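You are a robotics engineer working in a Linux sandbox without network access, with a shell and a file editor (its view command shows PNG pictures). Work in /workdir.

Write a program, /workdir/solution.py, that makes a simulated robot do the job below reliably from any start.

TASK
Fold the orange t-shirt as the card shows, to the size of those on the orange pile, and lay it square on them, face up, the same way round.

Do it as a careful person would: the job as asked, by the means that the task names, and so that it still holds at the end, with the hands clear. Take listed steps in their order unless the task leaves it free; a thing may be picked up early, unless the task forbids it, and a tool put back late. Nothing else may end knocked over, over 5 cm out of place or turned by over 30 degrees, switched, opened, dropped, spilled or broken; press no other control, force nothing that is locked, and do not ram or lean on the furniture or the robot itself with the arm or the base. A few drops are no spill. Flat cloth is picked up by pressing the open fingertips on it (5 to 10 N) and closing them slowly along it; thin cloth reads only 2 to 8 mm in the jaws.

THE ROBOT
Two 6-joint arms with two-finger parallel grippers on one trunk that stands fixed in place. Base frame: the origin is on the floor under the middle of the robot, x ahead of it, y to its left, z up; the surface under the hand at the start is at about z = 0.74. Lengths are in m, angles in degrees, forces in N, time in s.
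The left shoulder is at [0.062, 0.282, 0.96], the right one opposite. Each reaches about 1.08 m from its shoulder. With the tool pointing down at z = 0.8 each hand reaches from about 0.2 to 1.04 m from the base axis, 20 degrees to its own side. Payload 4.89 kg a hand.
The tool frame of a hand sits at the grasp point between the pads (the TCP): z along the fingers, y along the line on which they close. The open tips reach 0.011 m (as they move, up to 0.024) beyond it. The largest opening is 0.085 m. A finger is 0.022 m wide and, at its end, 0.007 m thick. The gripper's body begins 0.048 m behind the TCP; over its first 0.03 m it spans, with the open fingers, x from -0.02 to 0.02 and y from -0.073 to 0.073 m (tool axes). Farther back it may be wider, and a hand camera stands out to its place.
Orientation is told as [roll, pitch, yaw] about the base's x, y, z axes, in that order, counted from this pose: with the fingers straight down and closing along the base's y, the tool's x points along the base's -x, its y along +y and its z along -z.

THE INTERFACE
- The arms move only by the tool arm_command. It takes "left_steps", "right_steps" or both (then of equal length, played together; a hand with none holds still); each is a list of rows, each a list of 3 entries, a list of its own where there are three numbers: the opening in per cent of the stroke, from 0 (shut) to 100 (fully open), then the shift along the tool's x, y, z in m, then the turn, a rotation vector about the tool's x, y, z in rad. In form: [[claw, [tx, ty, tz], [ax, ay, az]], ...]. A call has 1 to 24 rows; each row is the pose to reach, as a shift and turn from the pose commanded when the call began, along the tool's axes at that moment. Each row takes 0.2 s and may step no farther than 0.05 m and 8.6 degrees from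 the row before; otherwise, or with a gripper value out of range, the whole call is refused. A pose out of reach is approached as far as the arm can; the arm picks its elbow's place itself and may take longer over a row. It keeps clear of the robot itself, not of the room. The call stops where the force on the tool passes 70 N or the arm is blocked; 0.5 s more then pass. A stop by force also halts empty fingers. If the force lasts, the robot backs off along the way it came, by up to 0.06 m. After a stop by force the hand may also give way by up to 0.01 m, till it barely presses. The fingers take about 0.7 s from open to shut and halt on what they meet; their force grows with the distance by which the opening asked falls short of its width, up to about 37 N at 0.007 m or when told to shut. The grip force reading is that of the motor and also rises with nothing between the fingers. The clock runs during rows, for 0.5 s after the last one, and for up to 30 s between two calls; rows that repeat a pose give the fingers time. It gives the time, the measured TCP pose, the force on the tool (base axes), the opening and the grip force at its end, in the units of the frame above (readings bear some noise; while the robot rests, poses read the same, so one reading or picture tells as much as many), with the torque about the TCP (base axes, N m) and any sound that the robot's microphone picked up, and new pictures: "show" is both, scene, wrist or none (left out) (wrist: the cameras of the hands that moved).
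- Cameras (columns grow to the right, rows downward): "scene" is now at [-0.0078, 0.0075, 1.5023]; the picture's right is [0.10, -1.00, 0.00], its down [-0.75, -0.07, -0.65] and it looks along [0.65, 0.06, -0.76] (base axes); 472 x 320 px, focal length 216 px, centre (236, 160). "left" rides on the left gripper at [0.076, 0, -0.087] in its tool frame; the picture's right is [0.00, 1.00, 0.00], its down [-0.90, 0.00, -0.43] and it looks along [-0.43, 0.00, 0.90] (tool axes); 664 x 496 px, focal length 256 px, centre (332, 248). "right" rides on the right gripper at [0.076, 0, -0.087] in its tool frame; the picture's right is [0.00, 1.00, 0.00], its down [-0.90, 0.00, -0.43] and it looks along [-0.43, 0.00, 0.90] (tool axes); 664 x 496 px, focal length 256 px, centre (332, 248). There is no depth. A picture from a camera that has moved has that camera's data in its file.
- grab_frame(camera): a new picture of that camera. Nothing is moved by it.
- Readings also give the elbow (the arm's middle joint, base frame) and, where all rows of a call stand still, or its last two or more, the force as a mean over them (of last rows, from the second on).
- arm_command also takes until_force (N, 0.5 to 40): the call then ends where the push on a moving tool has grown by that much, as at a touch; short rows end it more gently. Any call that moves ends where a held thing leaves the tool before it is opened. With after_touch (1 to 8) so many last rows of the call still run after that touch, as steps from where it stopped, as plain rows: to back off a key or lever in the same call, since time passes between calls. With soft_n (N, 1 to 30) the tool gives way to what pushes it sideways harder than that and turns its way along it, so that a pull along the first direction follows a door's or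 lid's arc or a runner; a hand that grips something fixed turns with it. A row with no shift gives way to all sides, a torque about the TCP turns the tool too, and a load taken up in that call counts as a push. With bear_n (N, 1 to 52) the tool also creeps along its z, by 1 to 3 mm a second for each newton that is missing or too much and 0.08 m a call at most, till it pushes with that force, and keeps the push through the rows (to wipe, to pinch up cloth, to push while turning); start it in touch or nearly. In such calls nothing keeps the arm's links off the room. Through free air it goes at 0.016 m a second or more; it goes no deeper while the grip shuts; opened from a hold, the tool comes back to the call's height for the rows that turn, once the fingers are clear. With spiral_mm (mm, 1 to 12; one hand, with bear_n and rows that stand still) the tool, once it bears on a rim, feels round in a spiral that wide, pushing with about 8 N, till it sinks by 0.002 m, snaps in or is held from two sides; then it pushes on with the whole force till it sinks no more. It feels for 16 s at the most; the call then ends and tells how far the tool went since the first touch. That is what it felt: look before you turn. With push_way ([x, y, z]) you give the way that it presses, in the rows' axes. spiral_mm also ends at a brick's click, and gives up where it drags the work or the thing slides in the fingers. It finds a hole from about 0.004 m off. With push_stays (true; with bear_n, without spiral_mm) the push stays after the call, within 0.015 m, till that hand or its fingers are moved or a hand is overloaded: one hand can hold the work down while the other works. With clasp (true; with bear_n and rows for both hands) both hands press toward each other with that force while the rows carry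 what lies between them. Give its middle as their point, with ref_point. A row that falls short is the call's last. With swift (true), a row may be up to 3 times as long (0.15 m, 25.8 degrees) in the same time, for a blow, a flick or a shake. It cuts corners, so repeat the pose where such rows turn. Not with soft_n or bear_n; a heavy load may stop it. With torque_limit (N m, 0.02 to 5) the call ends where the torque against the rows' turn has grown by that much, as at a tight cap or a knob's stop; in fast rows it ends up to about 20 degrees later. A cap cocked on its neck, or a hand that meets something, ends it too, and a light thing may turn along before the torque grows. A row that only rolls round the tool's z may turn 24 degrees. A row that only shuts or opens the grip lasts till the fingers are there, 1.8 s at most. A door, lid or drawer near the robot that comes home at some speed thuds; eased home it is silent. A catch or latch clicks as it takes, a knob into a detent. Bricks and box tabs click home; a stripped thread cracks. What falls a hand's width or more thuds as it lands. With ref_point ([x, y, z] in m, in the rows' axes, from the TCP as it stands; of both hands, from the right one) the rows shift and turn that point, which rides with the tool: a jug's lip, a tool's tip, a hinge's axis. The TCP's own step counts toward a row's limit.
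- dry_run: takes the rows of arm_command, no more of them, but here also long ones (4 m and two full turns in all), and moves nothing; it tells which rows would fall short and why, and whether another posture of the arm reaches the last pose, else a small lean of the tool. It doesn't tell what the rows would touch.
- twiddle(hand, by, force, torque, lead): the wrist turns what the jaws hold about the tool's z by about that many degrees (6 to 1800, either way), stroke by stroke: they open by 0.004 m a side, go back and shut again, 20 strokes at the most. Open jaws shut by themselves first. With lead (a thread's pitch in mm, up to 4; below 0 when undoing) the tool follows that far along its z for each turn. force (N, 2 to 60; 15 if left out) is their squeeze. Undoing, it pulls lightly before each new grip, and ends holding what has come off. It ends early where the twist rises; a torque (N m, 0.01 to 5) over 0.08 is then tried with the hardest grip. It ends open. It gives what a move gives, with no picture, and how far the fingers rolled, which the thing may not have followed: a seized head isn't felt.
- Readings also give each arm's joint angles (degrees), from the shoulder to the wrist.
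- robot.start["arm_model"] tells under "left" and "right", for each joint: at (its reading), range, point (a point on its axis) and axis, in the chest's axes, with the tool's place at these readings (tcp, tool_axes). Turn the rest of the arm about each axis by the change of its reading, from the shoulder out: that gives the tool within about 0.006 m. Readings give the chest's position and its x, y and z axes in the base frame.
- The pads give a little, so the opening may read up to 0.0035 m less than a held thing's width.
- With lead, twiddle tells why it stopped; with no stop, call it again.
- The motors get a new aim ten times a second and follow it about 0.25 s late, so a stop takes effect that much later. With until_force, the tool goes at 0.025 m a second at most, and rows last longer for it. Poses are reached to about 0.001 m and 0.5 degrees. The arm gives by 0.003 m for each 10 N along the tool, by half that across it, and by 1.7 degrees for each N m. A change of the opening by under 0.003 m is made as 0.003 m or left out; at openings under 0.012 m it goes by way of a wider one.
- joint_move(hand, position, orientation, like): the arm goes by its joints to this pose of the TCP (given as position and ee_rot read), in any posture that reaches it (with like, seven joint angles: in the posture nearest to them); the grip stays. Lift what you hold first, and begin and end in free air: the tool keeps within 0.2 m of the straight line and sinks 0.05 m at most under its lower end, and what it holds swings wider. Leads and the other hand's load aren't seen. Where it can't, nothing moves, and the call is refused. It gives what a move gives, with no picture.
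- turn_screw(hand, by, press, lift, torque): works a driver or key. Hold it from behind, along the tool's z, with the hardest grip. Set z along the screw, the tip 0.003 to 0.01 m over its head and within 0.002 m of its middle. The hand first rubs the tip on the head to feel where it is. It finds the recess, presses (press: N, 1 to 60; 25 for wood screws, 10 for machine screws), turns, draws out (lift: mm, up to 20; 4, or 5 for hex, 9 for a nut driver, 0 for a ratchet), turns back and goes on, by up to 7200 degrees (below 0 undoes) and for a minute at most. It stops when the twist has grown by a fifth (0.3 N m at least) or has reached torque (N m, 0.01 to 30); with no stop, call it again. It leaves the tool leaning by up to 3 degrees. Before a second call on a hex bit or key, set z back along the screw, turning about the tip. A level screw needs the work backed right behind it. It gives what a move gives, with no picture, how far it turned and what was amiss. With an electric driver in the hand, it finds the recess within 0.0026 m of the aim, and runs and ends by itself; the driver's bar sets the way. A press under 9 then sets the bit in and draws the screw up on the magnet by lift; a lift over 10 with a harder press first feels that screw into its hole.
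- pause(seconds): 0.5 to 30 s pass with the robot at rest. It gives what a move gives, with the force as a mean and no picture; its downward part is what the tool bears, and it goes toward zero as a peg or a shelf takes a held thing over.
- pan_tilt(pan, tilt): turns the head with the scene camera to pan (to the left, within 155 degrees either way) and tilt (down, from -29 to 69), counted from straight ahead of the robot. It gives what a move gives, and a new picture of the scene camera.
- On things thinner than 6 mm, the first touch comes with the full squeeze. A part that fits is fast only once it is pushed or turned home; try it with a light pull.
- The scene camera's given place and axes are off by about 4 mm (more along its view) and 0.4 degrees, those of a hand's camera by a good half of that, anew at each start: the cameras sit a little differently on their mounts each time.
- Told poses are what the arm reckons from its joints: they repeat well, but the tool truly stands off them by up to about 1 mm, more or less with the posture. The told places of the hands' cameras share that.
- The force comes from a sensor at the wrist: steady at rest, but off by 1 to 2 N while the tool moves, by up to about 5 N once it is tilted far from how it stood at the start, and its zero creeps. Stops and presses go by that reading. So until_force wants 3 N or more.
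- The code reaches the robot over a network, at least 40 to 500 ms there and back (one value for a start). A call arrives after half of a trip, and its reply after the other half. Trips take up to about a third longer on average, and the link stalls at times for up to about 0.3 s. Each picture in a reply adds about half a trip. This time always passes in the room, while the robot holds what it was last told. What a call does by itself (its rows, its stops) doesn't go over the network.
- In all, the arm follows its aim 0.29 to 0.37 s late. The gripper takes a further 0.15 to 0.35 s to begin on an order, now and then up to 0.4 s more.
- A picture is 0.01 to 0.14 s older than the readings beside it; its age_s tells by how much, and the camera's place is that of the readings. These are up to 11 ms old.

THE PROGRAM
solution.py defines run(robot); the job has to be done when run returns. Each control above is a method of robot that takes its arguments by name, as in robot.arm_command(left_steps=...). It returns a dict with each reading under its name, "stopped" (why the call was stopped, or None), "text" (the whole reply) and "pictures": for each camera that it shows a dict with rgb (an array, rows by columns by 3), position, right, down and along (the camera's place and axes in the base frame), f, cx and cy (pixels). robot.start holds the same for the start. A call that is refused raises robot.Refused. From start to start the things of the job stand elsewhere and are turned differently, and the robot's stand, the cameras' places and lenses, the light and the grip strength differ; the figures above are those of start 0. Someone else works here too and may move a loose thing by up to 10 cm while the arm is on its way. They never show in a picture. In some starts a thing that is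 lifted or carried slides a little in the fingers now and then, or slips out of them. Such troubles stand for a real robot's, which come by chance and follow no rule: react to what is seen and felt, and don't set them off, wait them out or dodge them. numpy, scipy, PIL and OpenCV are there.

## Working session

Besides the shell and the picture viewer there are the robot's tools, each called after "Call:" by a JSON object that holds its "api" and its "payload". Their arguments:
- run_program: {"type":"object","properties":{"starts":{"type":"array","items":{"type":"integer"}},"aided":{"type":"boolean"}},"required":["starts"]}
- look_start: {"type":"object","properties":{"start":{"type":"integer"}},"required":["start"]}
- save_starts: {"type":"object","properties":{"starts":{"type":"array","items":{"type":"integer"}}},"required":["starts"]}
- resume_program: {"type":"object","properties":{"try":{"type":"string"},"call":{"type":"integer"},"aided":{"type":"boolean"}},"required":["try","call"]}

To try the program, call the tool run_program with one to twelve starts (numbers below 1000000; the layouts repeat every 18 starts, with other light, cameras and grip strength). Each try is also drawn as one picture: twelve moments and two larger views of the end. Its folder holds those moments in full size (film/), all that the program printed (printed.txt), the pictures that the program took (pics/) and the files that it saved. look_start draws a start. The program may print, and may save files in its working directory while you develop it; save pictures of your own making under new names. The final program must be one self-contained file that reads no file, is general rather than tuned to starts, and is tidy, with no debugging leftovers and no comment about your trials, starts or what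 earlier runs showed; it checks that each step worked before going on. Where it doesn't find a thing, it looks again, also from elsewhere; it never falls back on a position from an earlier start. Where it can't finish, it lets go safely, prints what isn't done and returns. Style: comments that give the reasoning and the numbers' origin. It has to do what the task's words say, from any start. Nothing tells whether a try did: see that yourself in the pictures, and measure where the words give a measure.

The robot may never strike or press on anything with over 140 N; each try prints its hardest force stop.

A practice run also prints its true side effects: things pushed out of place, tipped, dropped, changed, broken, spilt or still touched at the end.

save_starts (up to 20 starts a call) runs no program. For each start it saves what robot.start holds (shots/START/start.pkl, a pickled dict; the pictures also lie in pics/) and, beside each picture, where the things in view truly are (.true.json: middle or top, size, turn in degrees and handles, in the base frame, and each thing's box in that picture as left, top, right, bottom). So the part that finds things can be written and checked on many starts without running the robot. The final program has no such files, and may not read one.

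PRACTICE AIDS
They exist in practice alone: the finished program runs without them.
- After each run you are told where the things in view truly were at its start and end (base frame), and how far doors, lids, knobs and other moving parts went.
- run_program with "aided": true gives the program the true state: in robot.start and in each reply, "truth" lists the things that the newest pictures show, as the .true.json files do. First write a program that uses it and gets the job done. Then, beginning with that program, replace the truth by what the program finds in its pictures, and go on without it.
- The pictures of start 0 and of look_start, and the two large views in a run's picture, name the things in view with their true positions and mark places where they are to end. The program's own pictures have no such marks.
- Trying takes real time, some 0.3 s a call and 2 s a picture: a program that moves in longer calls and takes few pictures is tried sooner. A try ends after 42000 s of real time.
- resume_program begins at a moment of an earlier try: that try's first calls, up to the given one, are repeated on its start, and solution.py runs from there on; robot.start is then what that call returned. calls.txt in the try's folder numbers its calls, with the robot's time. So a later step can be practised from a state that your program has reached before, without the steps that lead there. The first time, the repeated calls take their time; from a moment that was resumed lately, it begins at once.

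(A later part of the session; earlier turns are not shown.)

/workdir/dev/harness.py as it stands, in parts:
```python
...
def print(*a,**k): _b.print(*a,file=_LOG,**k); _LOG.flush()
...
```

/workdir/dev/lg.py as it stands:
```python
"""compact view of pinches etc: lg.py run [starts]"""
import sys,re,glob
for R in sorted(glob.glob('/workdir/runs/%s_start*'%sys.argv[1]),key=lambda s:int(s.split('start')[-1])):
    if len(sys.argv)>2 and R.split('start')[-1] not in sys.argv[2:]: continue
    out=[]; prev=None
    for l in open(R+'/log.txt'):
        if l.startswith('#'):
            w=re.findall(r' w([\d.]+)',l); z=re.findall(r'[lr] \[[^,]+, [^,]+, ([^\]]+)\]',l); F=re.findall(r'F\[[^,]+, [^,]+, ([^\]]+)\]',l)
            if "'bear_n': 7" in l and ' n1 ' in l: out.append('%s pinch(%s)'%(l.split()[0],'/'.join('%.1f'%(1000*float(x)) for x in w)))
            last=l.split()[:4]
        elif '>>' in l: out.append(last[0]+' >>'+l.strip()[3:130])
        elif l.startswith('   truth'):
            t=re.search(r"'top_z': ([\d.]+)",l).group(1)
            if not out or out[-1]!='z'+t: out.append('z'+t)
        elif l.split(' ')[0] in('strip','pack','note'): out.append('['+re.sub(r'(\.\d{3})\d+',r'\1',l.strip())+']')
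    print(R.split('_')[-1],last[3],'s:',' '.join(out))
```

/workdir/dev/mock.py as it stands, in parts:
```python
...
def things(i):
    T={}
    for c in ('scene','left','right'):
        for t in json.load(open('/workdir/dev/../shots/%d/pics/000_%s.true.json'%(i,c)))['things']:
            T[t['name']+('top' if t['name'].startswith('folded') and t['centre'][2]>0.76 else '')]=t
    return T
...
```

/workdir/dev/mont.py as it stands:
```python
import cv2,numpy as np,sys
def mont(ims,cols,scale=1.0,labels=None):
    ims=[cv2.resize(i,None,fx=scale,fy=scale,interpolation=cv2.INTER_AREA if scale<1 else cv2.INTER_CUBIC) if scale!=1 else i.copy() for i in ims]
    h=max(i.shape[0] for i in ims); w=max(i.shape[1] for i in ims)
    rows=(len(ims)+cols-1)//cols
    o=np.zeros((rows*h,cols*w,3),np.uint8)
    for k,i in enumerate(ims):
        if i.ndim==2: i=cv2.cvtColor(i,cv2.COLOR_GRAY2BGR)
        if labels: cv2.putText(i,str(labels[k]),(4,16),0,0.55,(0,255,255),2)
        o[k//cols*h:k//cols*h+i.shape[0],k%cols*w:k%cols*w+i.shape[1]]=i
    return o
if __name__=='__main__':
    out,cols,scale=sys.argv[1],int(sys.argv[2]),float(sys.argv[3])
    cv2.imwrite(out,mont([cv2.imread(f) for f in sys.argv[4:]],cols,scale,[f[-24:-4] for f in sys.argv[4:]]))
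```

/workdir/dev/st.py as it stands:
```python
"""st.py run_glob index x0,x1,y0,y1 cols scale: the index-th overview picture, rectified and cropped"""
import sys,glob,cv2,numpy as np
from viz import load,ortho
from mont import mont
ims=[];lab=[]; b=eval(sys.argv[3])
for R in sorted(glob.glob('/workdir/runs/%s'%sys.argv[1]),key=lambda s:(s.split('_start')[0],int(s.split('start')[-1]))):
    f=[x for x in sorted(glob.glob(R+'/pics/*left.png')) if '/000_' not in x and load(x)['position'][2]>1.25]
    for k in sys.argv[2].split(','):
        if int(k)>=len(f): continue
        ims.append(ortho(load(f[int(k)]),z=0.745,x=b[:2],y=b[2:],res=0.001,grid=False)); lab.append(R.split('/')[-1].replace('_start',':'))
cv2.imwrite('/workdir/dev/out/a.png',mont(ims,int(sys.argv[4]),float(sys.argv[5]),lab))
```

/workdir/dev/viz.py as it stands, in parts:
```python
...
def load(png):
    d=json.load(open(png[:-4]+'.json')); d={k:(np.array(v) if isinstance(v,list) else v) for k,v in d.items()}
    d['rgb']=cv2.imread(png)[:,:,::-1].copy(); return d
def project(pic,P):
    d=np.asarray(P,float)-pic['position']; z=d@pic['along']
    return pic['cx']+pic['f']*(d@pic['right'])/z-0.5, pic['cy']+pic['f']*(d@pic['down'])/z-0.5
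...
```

View /workdir/dev/out/a.png

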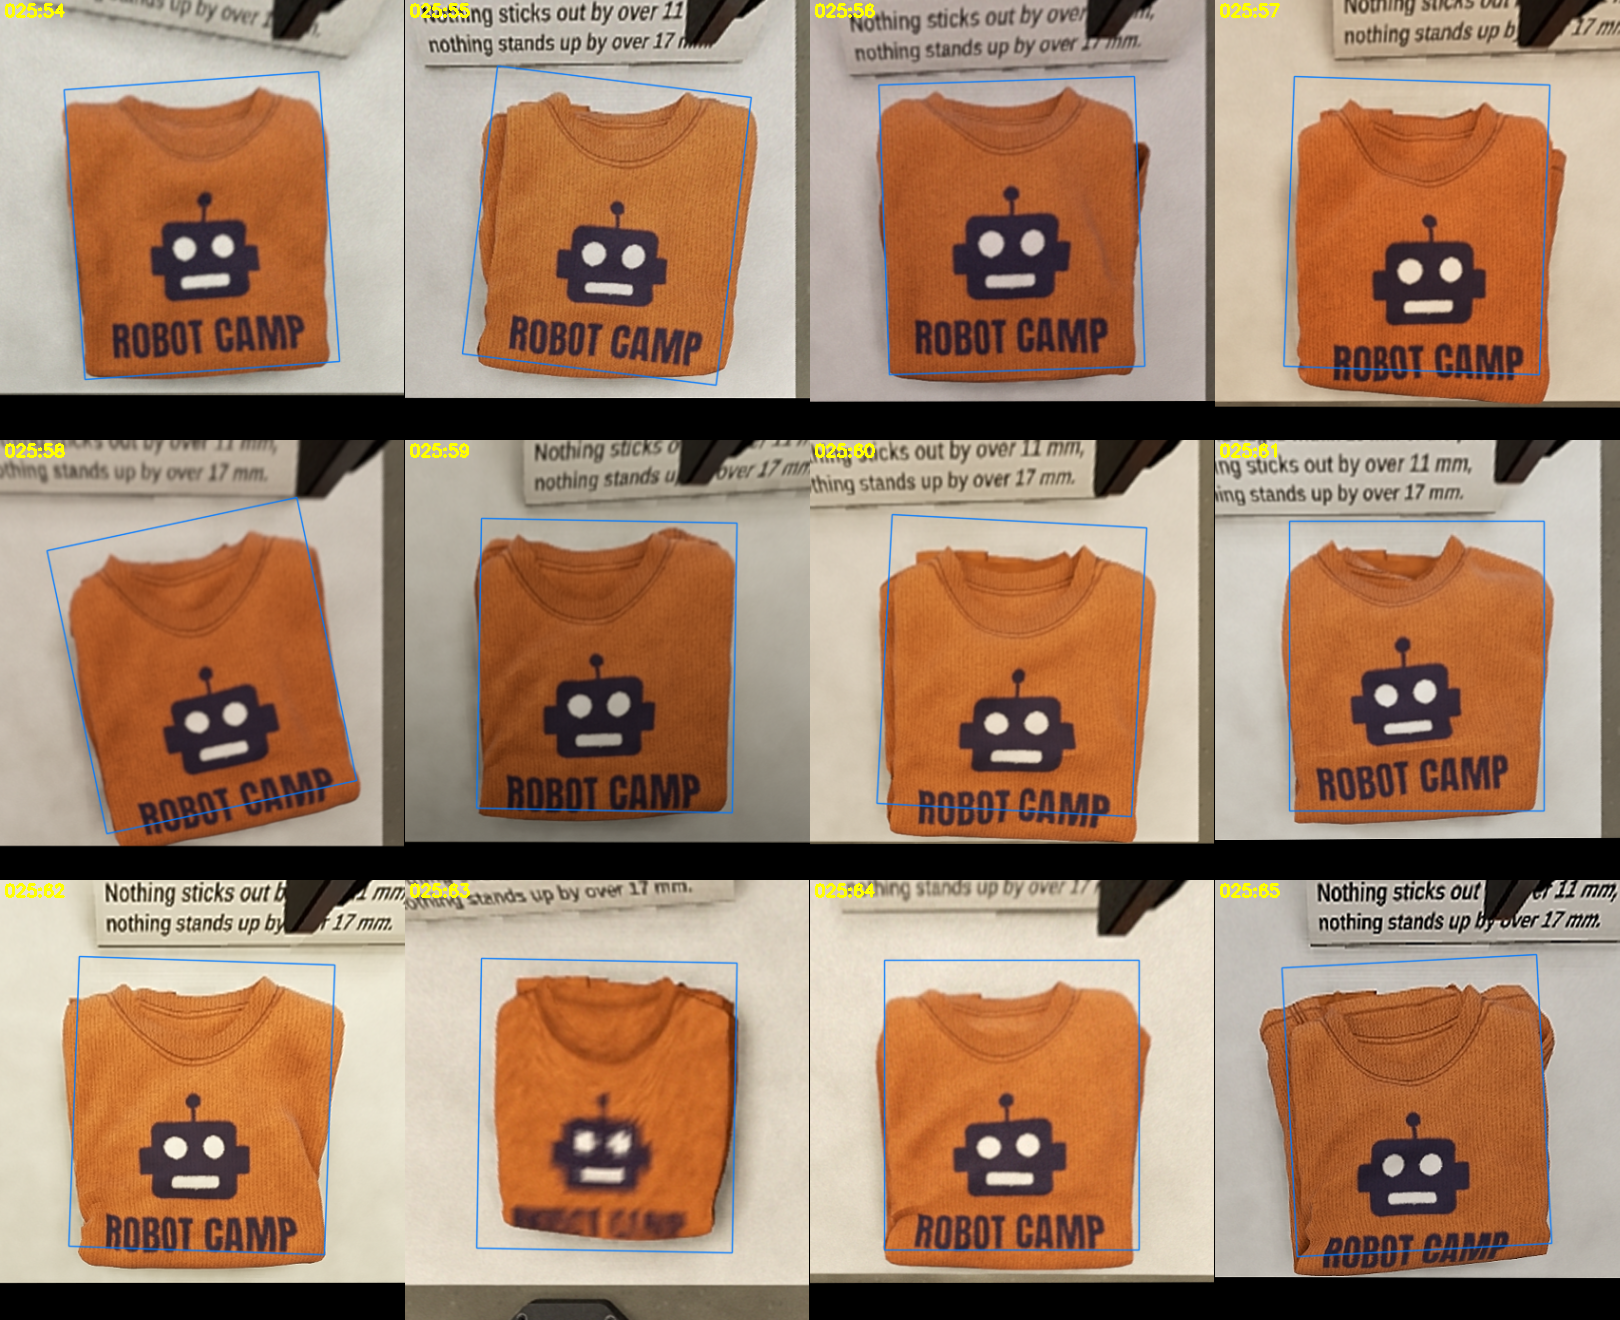

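```bash
cd /workdir/dev; for r in 023 024; do python lg.py $r | sed 's/.*\[strip[^#]*#/#/' | cut -c1-130; done; for s in 55 57 59 60 62 65 54; do echo $s; grep -B4 -m1 -A1 -E "^#(5[5-9]|6[01]).* n1 \{'bear_n': 7" ../runs/025_start$s/log.txt | cut -c1-230; done; python st.py '025_*' 5 0.78,0.97,-0.15,0.15 4 1.35
```

```text
#53 pinch(4.4/4.0) z0.777 [pack [0.442 0.019] 1.479 0.214 0.214 0.023 (np.float64(0.230), np.float64(0.220))] z0.777 [note pile [ 
#54 pinch(2.6/1.7) z0.78 [pack [ 0.443  -0.005] 1.483 0.227 0.206 0.019 (np.float64(0.243), np.float64(0.225))] z0.78 [note pile [
start20 2549 s: z0.792 #7 pinch(3.9/4.4) z0.766 #17 pinch(4.4/2.3) z0.767 #27 pinch(2.8/2.3) z0.775 #36 pinch(2.3/2.3) z0.772 [str
#54 pinch(1.9/4.0) z0.791 [pack [ 0.445 -0.011 ] 3.144 0.224 0.210 0.057 (np.float64(0.241), np.float64(0.228))] z0.791 [note pile
#55 pinch(4.9/3.8) z0.775 [pack [ 0.440 -0.006] 1.912 0.218 0.215 0.005 (np.float64(0.234), np.float64(0.219))] z0.775 [note pile 
#53 pinch(6.1/0.0) [note retry ['right']] #57 pinch(2.3) z0.783 [pack [ 0.436 -0.002] 1.752 0.203 0.208 0.045 (np.float64(0.217), 
#52 pinch(3.1/1.6) z0.785 [pack [0.439 0.001 ] 0.268 0.222 0.213 0.022 (np.float64(0.234), np.float64(0.217))] z0.785 [note pile [
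#52 pinch(4.2/2.7) z0.781 [pack [ 0.446 -0.001] 1.143 0.223 0.208 -0.025 (np.float64(0.244), np.float64(0.214))] z0.781 [note pile
#54 pinch(2.0/7.2) z0.785 [pack [ 0.441 -0.010] 2.206 0.222 0.215 0.006 (np.float64(0.240), np.float64(0.230))] z0.785 [note pile 
#51 >>None ['right hand out of reach, approached as far as the arm can: row 6 (row 6: joint 3 at its end (1 is at the shoulder); s
#53 pinch(3.2/6.0) z0.782 [pack [ 0.441 -0.001] 1.606 0.218 0.209 0.023 (np.float64(0.234), np.float64(0.345))] z0.782 [note pile 
#54 pinch(3.9/3.1) z0.775 [pack [0.437 0.001] 0.902 0.219 0.212 0.030 (np.float64(0.230), np.float64(0.225))] z0.775 [note pile [ 
#57 pinch(2.2/1.9) z0.79 [pack [0.423 0.011 ] 0.254 0.237 0.215 -0.002] z0.79 [note lay 0.250 0.015] z1.075 z0.82
#58 pinch(3.6/1.1) z0.782 [pack [0.421 0.061] 0.435 0.236 0.211 0.005] z0.782 [note lay 0.242 0.016] z1.077 z0.82
#60 pinch(4.4/3.2) z0.784 [pack [0.417 0.062] 0.546 0.224 0.208 -0.014] z0.784 [note lay 0.251 0.022] z1.068 z0.818
#57 pinch(3.2/6.1) z0.773 [pack [0.415 0.077] 0.424 0.224 0.206 -0.009] z0.773 [note lay 0.252 0.022] z1.063 z0.822
#57 pinch(1.7/1.7) z0.783 [pack [ 0.416 -0.002] 0.193 0.236 0.209 0.009] z0.783 [note lay 0.253 0.017] z1.082 z0.816
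#59 pinch(2.4/0.0) [note retry ['right']] #63 pinch(0.8) #65 >>stopped in row 6 (right hand): the held thing left the tool; the co
start42 1789 s: z0.792 #8 pinch(4.9/4.9) z0.767 #19 pinch(3.2/3.2) z0.765 #30 pinch(2.7/2.4) z0.773 #40 pinch(1.9/2.7) #42 >>stopp
#57 pinch(2.9/1.5) z0.791 [pack [0.420 0.072] 0.025 0.235 0.210 0.007] z0.791 [note lay 0.192 0.017] z1.078 z0.826
#57 pinch(4.3/3.5) z0.777 [pack [ 0.422 -0.001] 0.220 0.237 0.187 0.041] z0.777 [note lay 0.267 0.016] z1.075 z0.818
start45 387 s: z0.792 #7 pinch(3.5/3.2) #9 >>None ['right hand out of reach, approached as far as the arm can: row 16 (row 16: joi
#56 pinch(1.7/2.0) z0.791 [pack [ 0.42  -0.005] 0.361 0.240 0.210 0.017] z0.791 [note lay 0.253 0.015] z1.081 z0.824
#55 pinch(1.6/2.0) z0.779 [pack [0.417 0.071] -0.025 0.229 0.205 0.017] z0.779 [note lay 0.251 0.019] z1.069 z0.817
55
#55 t127.8 real 3176 n12  | l [0.8103, 0.1013, 0.9006] [-0.2, -8.0, -89.3] F[-1.7, 0.3, 0.4] w0.0237 g0 | r [0.7004, -0.0872, 0.9399] [-0.1, 7.9, -89.4] F[0.0, 0.0, 1.3] w0.0244 g0
#56 t130.0 real 3205 n7  | l [0.8991, 0.101, 0.7737] [-0.2, -8.0, -89.2] F[-0.9, 0.4, 0.5] w0.0237 g0 | r [0.9018, -0.0874, 0.775] [-0.1, 8.0, -89.3] F[-0.8, 0.0, 0.8] w0.0244 g0
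#57 t131.4 real 3284 n3 {'bear_n': 7} | l [0.899, 0.1001, 0.7671] [-0.1, -8.0, -89.3] F[-1.3, 0.9, 3.7] w0.0237 g0 | r [0.9016, -0.0868, 0.7699] [0.0, 8.0, -89.3] F[-1.0, 0.5, 1.2] w0.0244 g0
#58 t132.8 real 3365 n3 {'bear_n': 7} | l [0.8991, 0.1001, 0.7669] [-0.1, -8.0, -89.3] F[-2.1, 0.8, 6.0] w0.0237 g0 | r [0.9018, -0.0862, 0.7682] [0.1, 8.0, -89.3] F[-1.4, -0.1, 6.3] w0.0244 g0
#59 t135.2 real 3511 n1 {'bear_n': 7} | l [0.8992, 0.0996, 0.7672] [0.0, -7.9, -89.5] F[-2.5, 0.9, 7.7] w0.0016 g32 | r [0.902, -0.086, 0.7675] [0.5, 8.2, -89.3] F[-0.8, -0.3, 6.5] w0.0000 g26
note retry ['right']
57
#57 t135.7 real 4161 n12  | l [0.8107, 0.0919, 0.8998] [-0.1, -8.0, -89.7] F[0.2, -0.1, 0.3] w0.0244 g0 | r [0.6996, -0.0894, 0.9403] [0.0, 8.1, -89.5] F[-0.9, -0.4, -0.3] w0.0235 g0
#58 t138.0 real 4178 n7  | l [0.8929, 0.0915, 0.7742] [-0.1, -8.1, -89.6] F[0.3, 0.1, 0.7] w0.0244 g0 | r [0.8933, -0.0889, 0.7748] [0.0, 8.2, -89.4] F[-1.4, -0.2, -0.1] w0.0235 g0
#59 t139.4 real 4229 n3 {'bear_n': 7} | l [0.8922, 0.0905, 0.7677] [0.0, -8.1, -89.7] F[0.1, 0.8, 3.9] w0.0244 g0 | r [0.8929, -0.088, 0.7696] [0.3, 8.2, -89.4] F[-1.5, -0.6, 7.5] w0.0235 g0
#60 t140.9 real 4292 n3 {'bear_n': 7} | l [0.8924, 0.0906, 0.7673] [0.1, -8.1, -89.7] F[-1.0, 0.6, 7.3] w0.0244 g0 | r [0.8929, -0.088, 0.7696] [0.4, 8.2, -89.4] F[-1.3, -0.5, 7.1] w0.0235 g0
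#61 t146.8 real 4557 n1 {'bear_n': 7} | l [0.8928, 0.0905, 0.767] [0.4, -8.3, -89.7] F[1.1, 0.6, 7.0] w0.0000 g14 | r [0.8936, -0.0875, 0.7697] [0.2, 8.2, -89.4] F[-0.1, -0.8, 7.3] w0.0064 g2
note retry ['left']
59
#54 t144.0 real 3775 n12  | l [0.8103, 0.0987, 0.9015] [0.0, -7.8, -89.6] F[-0.7, 0.1, 0.5] w0.0237 g0 | r [0.7001, -0.0888, 0.9393] [0.0, 7.9, -90.0] F[-0.6, 0.3, -0.3] w0.0241 g0
#55 t146.4 real 3796 n7  | l [0.8986, 0.0995, 0.775] [-0.1, -7.8, -89.6] F[-0.5, -0.2, 0.2] w0.0237 g0 | r [0.8989, -0.0888, 0.7727] [0.0, 7.9, -89.9] F[-0.4, 0.3, 0.4] w0.0241 g0
#56 t148.0 real 3879 n3 {'bear_n': 7} | l [0.8985, 0.0988, 0.7678] [0.0, -7.8, -89.6] F[-0.4, -0.3, 1.6] w0.0237 g0 | r [0.899, -0.0882, 0.7676] [0.1, 7.9, -89.9] F[-0.5, -0.5, 6.7] w0.0241 g0
#57 t149.6 real 3949 n3 {'bear_n': 7} | l [0.8991, 0.0979, 0.7668] [0.1, -7.7, -89.6] F[-1.2, 0.1, 6.1] w0.0237 g1 | r [0.8991, -0.0884, 0.7675] [0.1, 8.0, -89.9] F[-0.7, 0.1, 7.0] w0.0241 g0
#58 t155.6 real 4170 n1 {'bear_n': 7} | l [0.8992, 0.0979, 0.7668] [0.3, -7.7, -89.6] F[0.2, -0.1, 7.1] w0.0008 g29 | r [0.899, -0.0885, 0.7674] [-0.1, 8.1, -89.9] F[0.6, 0.6, 6.5] w0.0004 g1
note retry ['left', 'right']
60
#55 t137.1 real 3610 n12  | l [0.8102, 0.0982, 0.9001] [-0.1, -8.3, -90.0] F[0.2, 0.1, 0.8] w0.0240 g0 | r [0.7001, -0.095, 0.9387] [-0.3, 7.6, -90.3] F[-0.3, -1.0, 1.1] w0.0235 g0
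#56 t139.2 real 3629 n7  | l [0.8969, 0.0983, 0.7735] [-0.1, -8.3, -89.9] F[-0.3, 0.9, 1.1] w0.0240 g0 | r [0.8976, -0.0962, 0.7731] [-0.3, 7.7, -90.2] F[-0.7, -0.3, 1.5] w0.0235 g0
#57 t140.6 real 3687 n3 {'bear_n': 7} | l [0.8966, 0.0973, 0.7676] [0.0, -8.3, -89.9] F[0.3, 0.6, 1.6] w0.0240 g0 | r [0.8975, -0.0959, 0.7692] [-0.1, 7.7, -90.2] F[-1.4, -2.1, 5.3] w0.0240 g1
#58 t141.9 real 3747 n3 {'bear_n': 7} | l [0.8971, 0.0968, 0.7667] [0.1, -8.2, -89.9] F[-1.1, 1.5, 6.9] w0.0240 g0 | r [0.8976, -0.096, 0.7689] [-0.1, 7.7, -90.2] F[-2.3, -1.8, 7.2] w0.0240 g0
#59 t144.3 real 3878 n1 {'bear_n': 7} | l [0.8972, 0.0969, 0.7669] [0.3, -8.2, -89.9] F[-0.6, 0.9, 7.0] w0.0017 g26 | r [0.8972, -0.0963, 0.7681] [-0.1, 7.8, -90.2] F[-0.9, -0.6, 6.4] w0.0000 g17
note retry ['right']
62
#56 t150.3 real 3876 n12  | l [0.8101, 0.0922, 0.8999] [0.0, -7.9, -89.8] F[-0.4, 0.0, 0.6] w0.0236 g0 | r [0.7, -0.0857, 0.9406] [0.0, 7.7, -89.6] F[-0.3, 0.5, 0.5] w0.0232 g0
#57 t152.8 real 3896 n7  | l [0.8988, 0.0927, 0.7745] [0.0, -8.0, -89.7] F[-0.5, -0.6, 0.3] w0.0240 g0 | r [0.8994, -0.0861, 0.7751] [0.0, 7.8, -89.5] F[-0.1, 0.9, 1.2] w0.0232 g0
#58 t154.6 real 3957 n3 {'bear_n': 7} | l [0.8986, 0.0913, 0.7692] [0.1, -7.9, -89.7] F[-0.7, 0.6, 4.8] w0.0236 g0 | r [0.8992, -0.0851, 0.7683] [0.1, 7.8, -89.5] F[0.2, 1.0, 2.9] w0.0236 g0
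#59 t156.3 real 4022 n3 {'bear_n': 7} | l [0.8987, 0.0914, 0.769] [0.1, -7.9, -89.7] F[-0.8, 0.4, 6.4] w0.0240 g0 | r [0.899, -0.0851, 0.7674] [0.1, 7.9, -89.5] F[-0.3, 0.9, 5.4] w0.0236 g0
#60 t162.5 real 4269 n1 {'bear_n': 7} | l [0.8984, 0.0911, 0.7693] [0.1, -7.9, -89.7] F[-1.8, 0.6, 7.1] w0.0065 g4 | r [0.8994, -0.0852, 0.7667] [0.4, 8.0, -89.5] F[-0.6, 0.7, 6.5] w0.0000 g22
note retry ['right']
65
#54 t124.8 real 2974 n12  | l [0.8101, 0.0994, 0.9] [-0.2, -8.1, -89.7] F[0.2, -0.4, 0.4] w0.0239 g0 | r [0.7006, -0.0897, 0.9403] [-0.4, 7.8, -89.6] F[-0.1, 0.2, 0.0] w0.0239 g0
#55 t127.2 real 2996 n7  | l [0.8924, 0.099, 0.7734] [-0.2, -8.1, -89.6] F[1.0, -0.2, 0.3] w0.0239 g0 | r [0.8933, -0.0903, 0.7738] [-0.4, 7.8, -89.6] F[-0.1, 0.0, 1.1] w0.0239 g0
#56 t128.6 real 3046 n3 {'bear_n': 7} | l [0.8927, 0.0976, 0.7666] [-0.2, -8.1, -89.6] F[0.2, 0.2, 2.6] w0.0239 g0 | r [0.893, -0.0895, 0.7694] [-0.3, 7.8, -89.6] F[0.0, 0.0, 1.6] w0.0239 g0
#57 t130.0 real 3105 n3 {'bear_n': 7} | l [0.893, 0.0977, 0.7662] [0.0, -8.0, -89.6] F[-0.4, 0.3, 6.8] w0.0243 g0 | r [0.8931, -0.0895, 0.7682] [-0.2, 7.9, -89.6] F[-0.7, -0.6, 5.5] w0.0239 g0
#58 t135.4 real 3443 n1 {'bear_n': 7} | l [0.8931, 0.0974, 0.7663] [0.3, -8.0, -89.7] F[2.1, 1.1, 7.1] w0.0021 g24 | r [0.8939, -0.0893, 0.7671] [0.1, 8.0, -89.6] F[-0.3, -0.3, 7.9] w0.0000 g14
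note retry ['right']
54
strip [0.4297 0.0158] 0.2902805085488126 [0.2014 0.2123] 0.0013710723353994954
#54 t120.6 real 2868 n12  | l [0.8108, 0.1142, 0.8991] [-0.1, -8.3, -90.0] F[-0.1, 0.3, 0.1] w0.0241 g0 | r [0.7005, -0.0746, 0.9395] [-0.2, 8.1, -89.9] F[0.8, -0.1, 0.1] w0.0237 g0
#55 t122.8 real 2890 n7  | l [0.9044, 0.1137, 0.773] [-0.1, -8.3, -89.9] F[0.4, 0.1, -0.1] w0.0241 g0 | r [0.9038, -0.0748, 0.7734] [-0.2, 8.2, -89.8] F[0.8, -0.7, 0.3] w0.0231 g0
#56 t124.1 real 2940 n3 {'bear_n': 7} | l [0.9043, 0.1123, 0.7671] [0.0, -8.3, -90.0] F[-0.2, 0.5, 5.0] w0.0244 g0 | r [0.9042, -0.0741, 0.7689] [-0.1, 8.2, -89.8] F[-0.2, -1.4, 6.8] w0.0237 g0
#57 t126.6 real 3050 n1 {'bear_n': 7} | l [0.9041, 0.1118, 0.7671] [0.1, -8.4, -90.0] F[-1.1, 0.2, 7.4] w0.0020 g44 | r [0.9039, -0.0736, 0.7688] [0.1, 8.2, -89.8] F[-0.7, -1.0, 6.5] w0.0020 g44
#58 t127.7 real 3103 n2  | l [0.9038, 0.1115, 0.7769] [0.0, -8.4, -90.0] F[0.2, 0.0, -0.5] w0.0020 g44 | r [0.9038, -0.0734, 0.7782] [0.0, 8.2, -89.8] F[1.1, -0.5, -0.3] w0.0020 g44
```

View /workdir/dev/out/a.png

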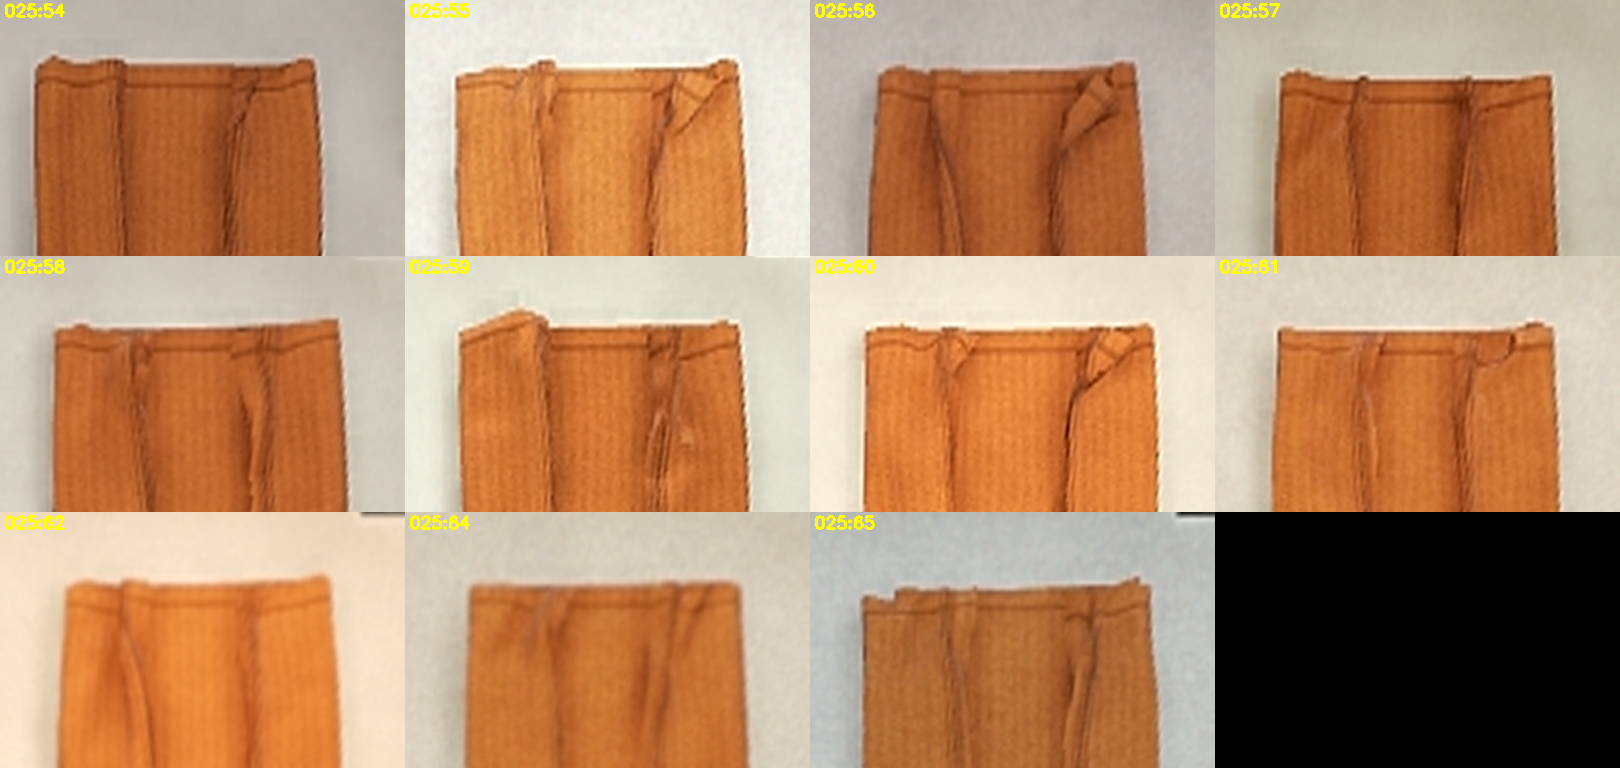

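```bash
cd /workdir/dev; for r in 020_start1 021_start* 022_start18 023_start18 024_start36; do f=$(ls -d ../runs/$r | head -1); echo == $f; grep -n "hem_in\b\|hem_in=\|hem_inset" $f/solution.py | cut -c1-220; done; sed -n '/def hem_to_top/,/step 4/p' ../runs/023_start18/solution.py; python lg.py 022 | sed 's/.*\[strip[^#]*#/#/' | cut -c1-100;  python lg.py 021 | cut -c1-330
```

```text
== ../runs/020_start1
364:         press=4, hem_yaw=0, hem_roll=35, hem_in=0.006, hem_open=36, hem_across=0.075, hem_short=0.025, hem_low=0.03, hem_sweep=0.03,
559:            point = strip.at(length - P["hem_in"], SIDE[hand] * P["hem_across"])
694:1:dict(top=0.36,start=-0.04,side_in=-0.004,hem_in=0.003),
696:3:dict(top=0.33,start=-0.10,side_yaw=1,side_in=0.014,side_open=24,hem_yaw=90,hem_in=0.02,hem_open=30),
697:4:dict(top=0.42,start=0.0,drag=0.05,side_yaw=1,side_in=0.008,side_open=30,hem_yaw=90,hem_in=0.014,hem_open=36,hem_roll=25),
703:10:dict(top=0.44,start=-0.03,side_yaw=1,side_in=0.018,side_open=30,side_low=0.012,side_sweep=0.045,hem_yaw=90,hem_in=0.022,hem_low=0.02,hem_sweep=0.04,hem_roll=25),
== ../runs/021_start3
374:         press=4, hem_yaw=0, hem_roll=35, hem_in=0.006, hem_open=36, hem_across=0.075, hem_short=0.025, hem_low=0.03, hem_sweep=0.03,
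570:            point = strip.at(length - P["hem_in"], SIDE[hand] * P["hem_across"])
== ../runs/022_start18
374:         press=4, hem_roll=35, hem_in=0.02, hem_open=30, hem_inset=0.012, nose=0.227, hem_low=0.03, hem_sweep=0.03,
579:            point = strip.at(hem - P["hem_in"], SIDE[hand] * (side - P["hem_inset"]))
709:1:dict(drag=0.02,top=0.32,start=-0.12,hem_along=0.42,hem_inset=0.008,bite=(8,0.05,0.006,0.035,0.003)),
710:2:dict(drag=0.05,top=0.31,start=-0.14,far1=0.54,touch1=0.47,side_low=0.012,hem_inset=0.02,bite=(30,0.055,0.006,0.025,0.003)),
711:3:dict(far1=0.58,touch1=0.52,top=0.34,start=-0.06,side_roll=45,hem_inset=0.03,hem_sweep=0.045),
713:5:dict(drag=0.05,far1=0.58,touch1=0.52,side_sweep=0.045,side_low=0.012,hem_inset=0.008,hem_low=0.02,hem_sweep=0.045,bite_in=0.02),
714:6:dict(top=0.32,start=-0.10,far1=0.54,touch1=0.47,hem_along=0.452,side_short=0.012,hem_in=0.015,hem_open=24,bite=(8,0.05,0.006,0.035,0.003),bite_in=0.04),
715:7:dict(drag=0.02,top=0.34,start=-0.08,side_in=0.012,side_open=20,hem_inset=0.02,hem_roll=45,bite_in=0.02),
717:9:dict(drag=0.05,top=0.32,start=-0.08,side_short=0.012,side_low=0.025,hem_inset=0.008,hem_in=0.025,hem_open=40,lay_z=0.03),
718:10:dict(drag=0.02,top=0.31,start=-0.11,far1=0.55,touch1=0.49,hem_along=0.43,side_in=0.018,side_open=32,hem_inset=0.02,lay_slack=0.004),
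== ../runs/023_start18
374:         press=4, hem_roll=35, hem_in=0.02, hem_open=30, hem_inset=0.012, nose=0.227, hem_low=0.03, hem_sweep=0.03,
582:            point = strip.at(hem - P["hem_in"], SIDE[hand] * (side - P["hem_inset"]))
712:1:dict(drag=0.02,top=0.32,start=-0.12,hem_along=0.42,hem_inset=0.008,bite=(8,0.05,0.006,0.035,0.003)),
713:2:dict(drag=0.05,top=0.31,start=-0.14,high1=0.08,touch1=0.07,side_low=0.012,hem_inset=0.02,bite=(30,0.055,0.006,0.025,0.003)),
714:3:dict(high1=0.05,touch1=0.045,top=0.34,start=-0.06,side_roll=45,hem_inset=0.03,hem_sweep=0.045),
716:5:dict(drag=0.05,high1=0.05,touch1=0.045,side_sweep=0.045,side_low=0.012,hem_inset=0.008,hem_low=0.02,hem_sweep=0.045,bite_in=0.02),
717:6:dict(top=0.32,start=-0.10,high1=0.08,touch1=0.07,hem_along=0.452,side_short=0.012,hem_in=0.015,hem_open=24,bite=(8,0.05,0.006,0.035,0.003),bite_in=0.04),
718:7:dict(drag=0.02,top=0.34,start=-0.08,side_in=0.012,side_open=20,hem_inset=0.02,hem_roll=45,bite_in=0.02),
720:9:dict(drag=0.05,top=0.32,start=-0.08,side_short=0.012,side_low=0.025,hem_inset=0.008,hem_in=0.025,hem_open=40,lay_z=0.03),
721:10:dict(drag=0.02,top=0.31,start=-0.11,high1=0.05,touch1=0.07,hem_along=0.43,side_in=0.018,side_open=32,hem_inset=0.02,lay_slack=0.004),
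== ../runs/024_start36
378:         press=4, hem_roll=35, hem_in=0.02, hem_open=28, hem_inset=0.014, nose=0.243, hem_low=0.03, hem_sweep=0.03,
600:            point = strip.at(hem - P["hem_in"], SIDE[hand] * (side - P["hem_inset"]))
727:1:dict(drag=0.06,top=0.34,start=-0.08,hem_inset=0.010),
728:2:dict(drag=0.08,top=0.33,start=-0.10,hem_inset=0.02,bite=(30,0.045,0.006,0.02,0.003)),
731:5:dict(drag=0.09,top=0.32,start=-0.12,hem_in=0.016,hem_open=24,bite_in=0.02),
735:9:dict(top=0.32,start=-0.13,hem_inset=0.02,side_low=0.016),
736:10:dict(drag=0.06,top=0.32,start=-0.12,side_in=0.018,side_open=32,hem_in=0.024,hem_open=36,lay_first=0.03),
737:11:dict(drag=0.08,top=0.345,start=-0.09,hem_along=0.47,hem_inset=0.026,lay_z=0.028)}
    def hem_to_top(self, strip, outline):
        edge, grips = strip.local(outline), {}
        hem = np.median(edge[(edge[:, 0] > 0.35) & (abs(edge[:, 1]) < 0.07), 0])
        for hand in HANDS:
            across = edge[:, 1] * SIDE[hand]
            side = np.median(across[(abs(edge[:, 0] - hem + 0.03) < 0.015) & (across > 0)])
            point = strip.at(hem - P["hem_in"], SIDE[hand] * (side - P["hem_inset"]))
            upright = about(flat(strip.u), -8 * SIDE[hand]) @ down(strip.angle - 90)
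            grips[hand] = point, upright, upright
            print("note hem", hem, side)
        self.fold(grips, strip.at(P["nose"], 0), -strip.u, P["hem_roll"], 0.005, P["hem_low"], P["hem_sweep"], 0.75, P["hem_open"], 0.008)

    # ---- step 4
start18 1161 s: z0.792 #7 pinch(4.4/3.2) z0.771 #17 pinch(2.8/3.2) z0.755 #27 pinch(2.8/2.8) #31 >>N
start19 1072 s: z0.792 #7 pinch(3.6/3.6) z0.769 #17 pinch(2.0/2.0) z0.758 #27 pinch(3.3/2.3) #31 >>N
start20 281 s: z0.792 #7 pinch(3.2/3.2) #8 >>stopped in row 18 (right hand): the force on the tool p
start21 380 s: z0.792 #7 pinch(4.3/4.7) #8 >>stopped in row 19 (right hand): the force on the tool p
start22 240 s: z0.792 #7 pinch(3.5/3.2) #8 >>stopped in row 18 (right hand): the force on the tool p
start23 374 s: z0.792 #7 pinch(3.4/3.4) #8 >>stopped in row 18 (right hand): the force on the tool p
start24 384 s: z0.792 #7 pinch(3.6/3.9) #8 >>stopped in row 16 (right hand): the force on the tool p
start25 352 s: z0.792 #7 pinch(4.2/4.2) #8 >>stopped in row 17 (right hand): the force on the tool p
start26 355 s: z0.792 #7 pinch(4.0/2.8) #8 >>stopped in row 18 (right hand): the force on the tool p
start27 357 s: z0.792 #7 pinch(4.1/4.4) #8 >>stopped in row 16 (right hand): the force on the tool p
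start28 383 s: z0.792 #7 pinch(3.2/4.4) #8 >>stopped in row 18 (right hand): the force on the tool p
start29 374 s: z0.792 #7 pinch(4.7/4.3) #8 >>stopped in row 18 (right hand): the force on the tool p
start3 440 s: z0.819
```

```bash
cd /workdir/dev; python st.py '025_*' 6 0.38,0.72,-0.16,0.16 4 1.2
```

```text
(no output)
```

View /workdir/dev/out/a.png

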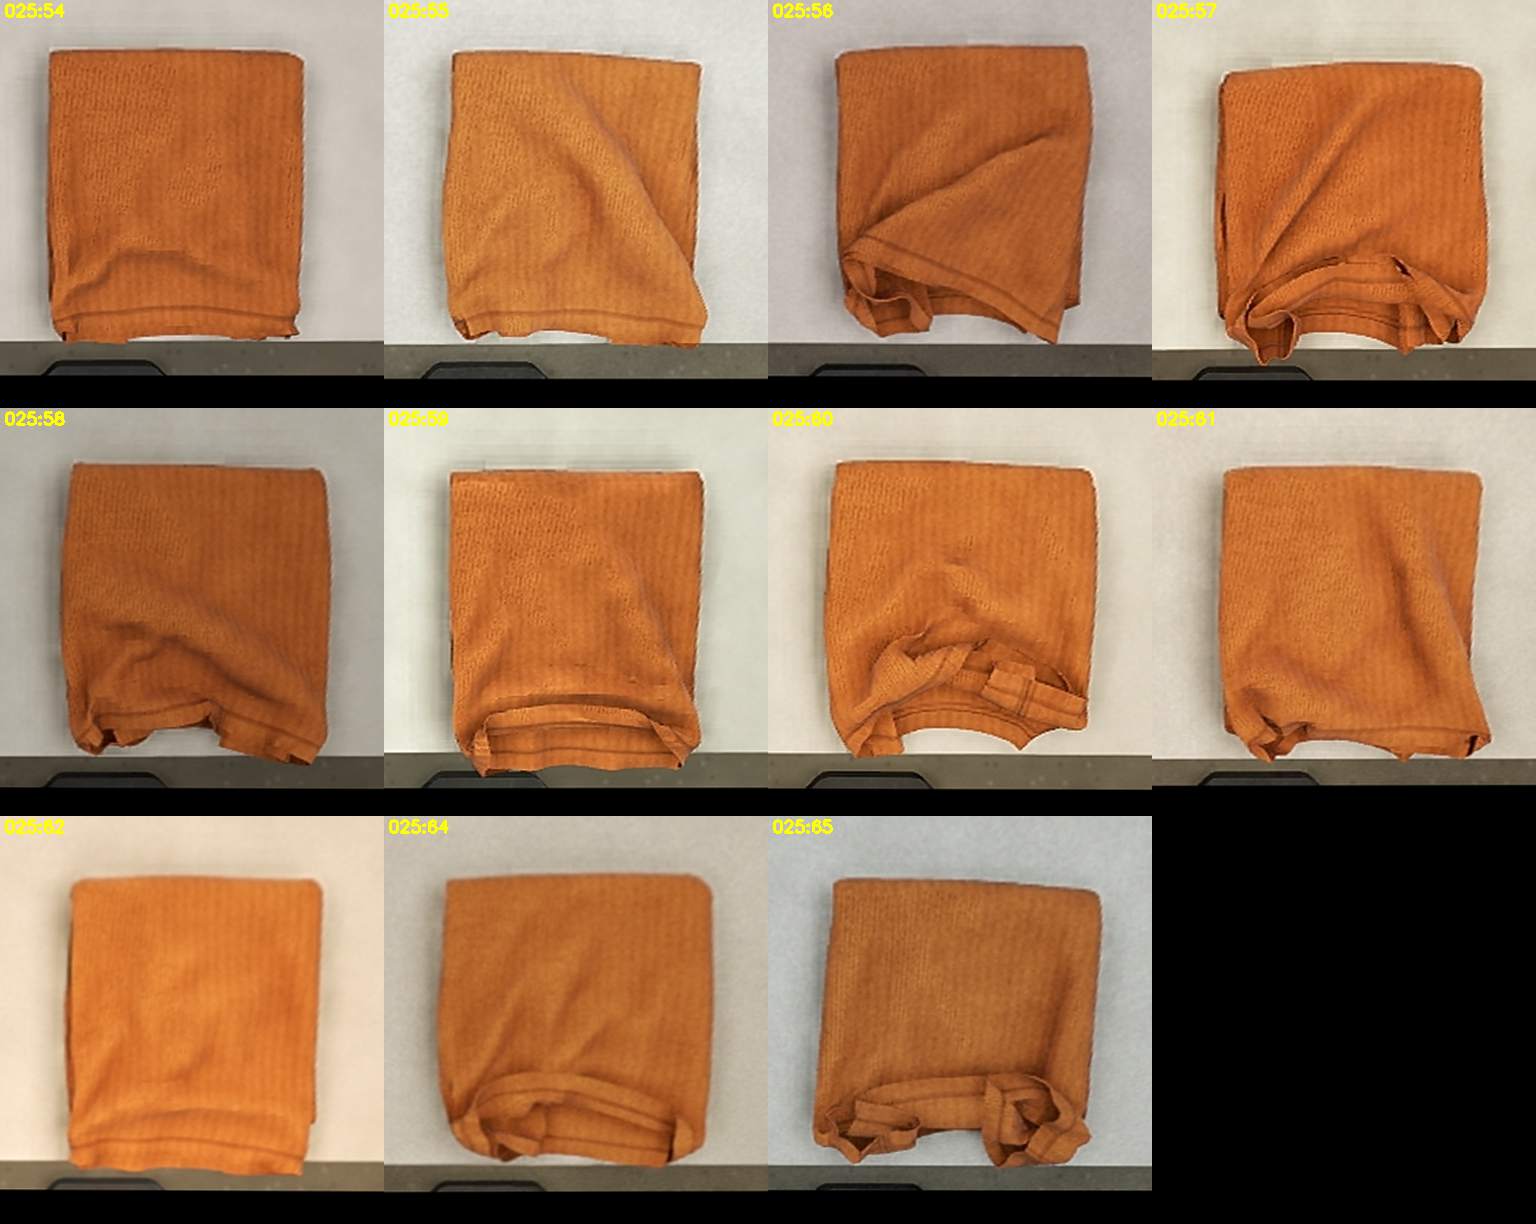

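```bash
cd /workdir/dev; cat > ster.py <<'E'
"""ster.py run_glob which(0/1): height maps over the pile from stereo triples; prints edges in the pile's true frame"""
import sys,glob,cv2,json,numpy as np,re,ast
from viz import load,project
from mont import mont
from mock import things
np.set_printoptions(precision=3,suppress=True,linewidth=200)
def frame(n):
    t=things(n%18)['folded orange t-shirttop']; c=np.array(t['centre'][:2]); a=np.radians(t['yaw']+90)
    return c,np.array([np.cos(a),np.sin(a)]),np.array([-np.sin(a),np.cos(a)])
def sweep(pics,c,u,v,res=0.001):
    A,B=np.meshgrid(np.arange(0.17,-0.17,-res),np.arange(0.15,-0.15,-res),indexing='ij'); XY=c+A[...,None]*u+B[...,None]*v
    zs=np.arange(0.776,0.835,0.001); cost=[]; cols=[]
    G=[cv2.GaussianBlur(np.float32(p['rgb']).mean(-1),(0,0),0.6) for p in pics]
    for z in zs:
        P=np.dstack([XY,np.full_like(A,z)]); I=[]
        for p,g in zip(pics,G):
            x,y=project(p,P); i=cv2.remap(g,x.astype('f4'),y.astype('f4'),cv2.INTER_CUBIC); i=i-cv2.GaussianBlur(i,(0,0),5); I.append(i/np.sqrt(cv2.GaussianBlur(i*i,(0,0),5)+1))
        cost.append(cv2.GaussianBlur(np.var(I,0),(0,0),5))
    H=zs[np.argmin(cost,0)]; H=cv2.medianBlur(np.float32(H),5)
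    x,y=project(pics[1],np.dstack([XY,np.full_like(A,0.795)])); rgb=cv2.remap(pics[1]['rgb'],x.astype('f4'),y.astype('f4'),cv2.INTER_CUBIC)
    return H,rgb
if __name__=='__main__':
    ims=[];lab=[]
    for R in sorted(glob.glob('/workdir/runs/%s'%sys.argv[1]),key=lambda s:int(s.split('start')[-1])):
        n=int(R.split('start')[-1]); f=[load(x) for x in sorted(glob.glob(R+'/pics/*right.png'))[-6:]]; f=[p for p in f if 1.03<p['position'][2]<1.1]
        if len(f)<3: continue
        c,u,v=frame(n); k=int(sys.argv[2])*3; H,rgb=sweep(f[k:k+3],c,u,v)
        r=np.float32(rgb); m=((r[...,0]-r[...,2])/np.maximum(r[...,0],60)>0.42).astype('u1'); cs,_=cv2.findContours(m,0,1); m=cv2.drawContours(m*0,[max(cs,key=cv2.contourArea)],0,1,-1)
        rows,cols=np.nonzero(m); inner=cv2.erode(m,np.ones((15,15)))>0
        print(n,'far %.3f near %.3f left %.3f right %.3f'%(0.17-rows.min()/1e3,0.17-rows.max()/1e3,0.15-cols.min()/1e3,0.15-cols.max()/1e3),'h pct',np.percentile(H[inner],[10,50,90,99])-0.781)
        col=cv2.applyColorMap(np.uint8(np.clip((H-0.781)/0.045,0,1)*255),cv2.COLORMAP_JET); col[m==0]=0
        o=np.ascontiguousarray(rgb[...,::-1])
        for im in (o,col): cv2.rectangle(im,(150-107,170-122),(150+107,170+122),(255,200,100),1)
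        ims.append(np.hstack([o,col]) if len(sys.argv)<4 else o); lab.append(n)
    cv2.imwrite('/workdir/dev/out/a.png',mont(ims,3 if len(sys.argv)<4 else 4,0.9 if len(sys.argv)<4 else 1.2,lab))
E
python ster.py '025_*' 0
```

```text
54 far 0.112 near -0.125 left 0.115 right -0.106 h pct [0.021 0.027 0.037 0.052]
55 far 0.119 near -0.128 left 0.114 right -0.114 h pct [0.021 0.028 0.037 0.053]
56 far 0.114 near -0.130 left 0.114 right -0.115 h pct [0.024 0.031 0.038 0.042]
57 far 0.105 near -0.146 left 0.107 right -0.124 h pct [0.023 0.029 0.037 0.053]
58 far 0.106 near -0.139 left 0.104 right -0.114 h pct [0.022 0.029 0.037 0.053]
59 far 0.117 near -0.128 left 0.111 right -0.102 h pct [0.02  0.025 0.03  0.05 ]
60 far 0.102 near -0.147 left 0.111 right -0.116 h pct [0.015 0.025 0.033 0.053]
61 far 0.109 near -0.130 left 0.114 right -0.112 h pct [0.022 0.029 0.039 0.053]
62 far 0.110 near -0.136 left 0.121 right -0.110 h pct [0.024 0.03  0.038 0.053]
64 far 0.104 near -0.137 left 0.112 right -0.118 h pct [0.019 0.026 0.032 0.042]
65 far 0.101 near -0.139 left 0.126 right -0.120 h pct [0.015 0.024 0.032 0.053]
```

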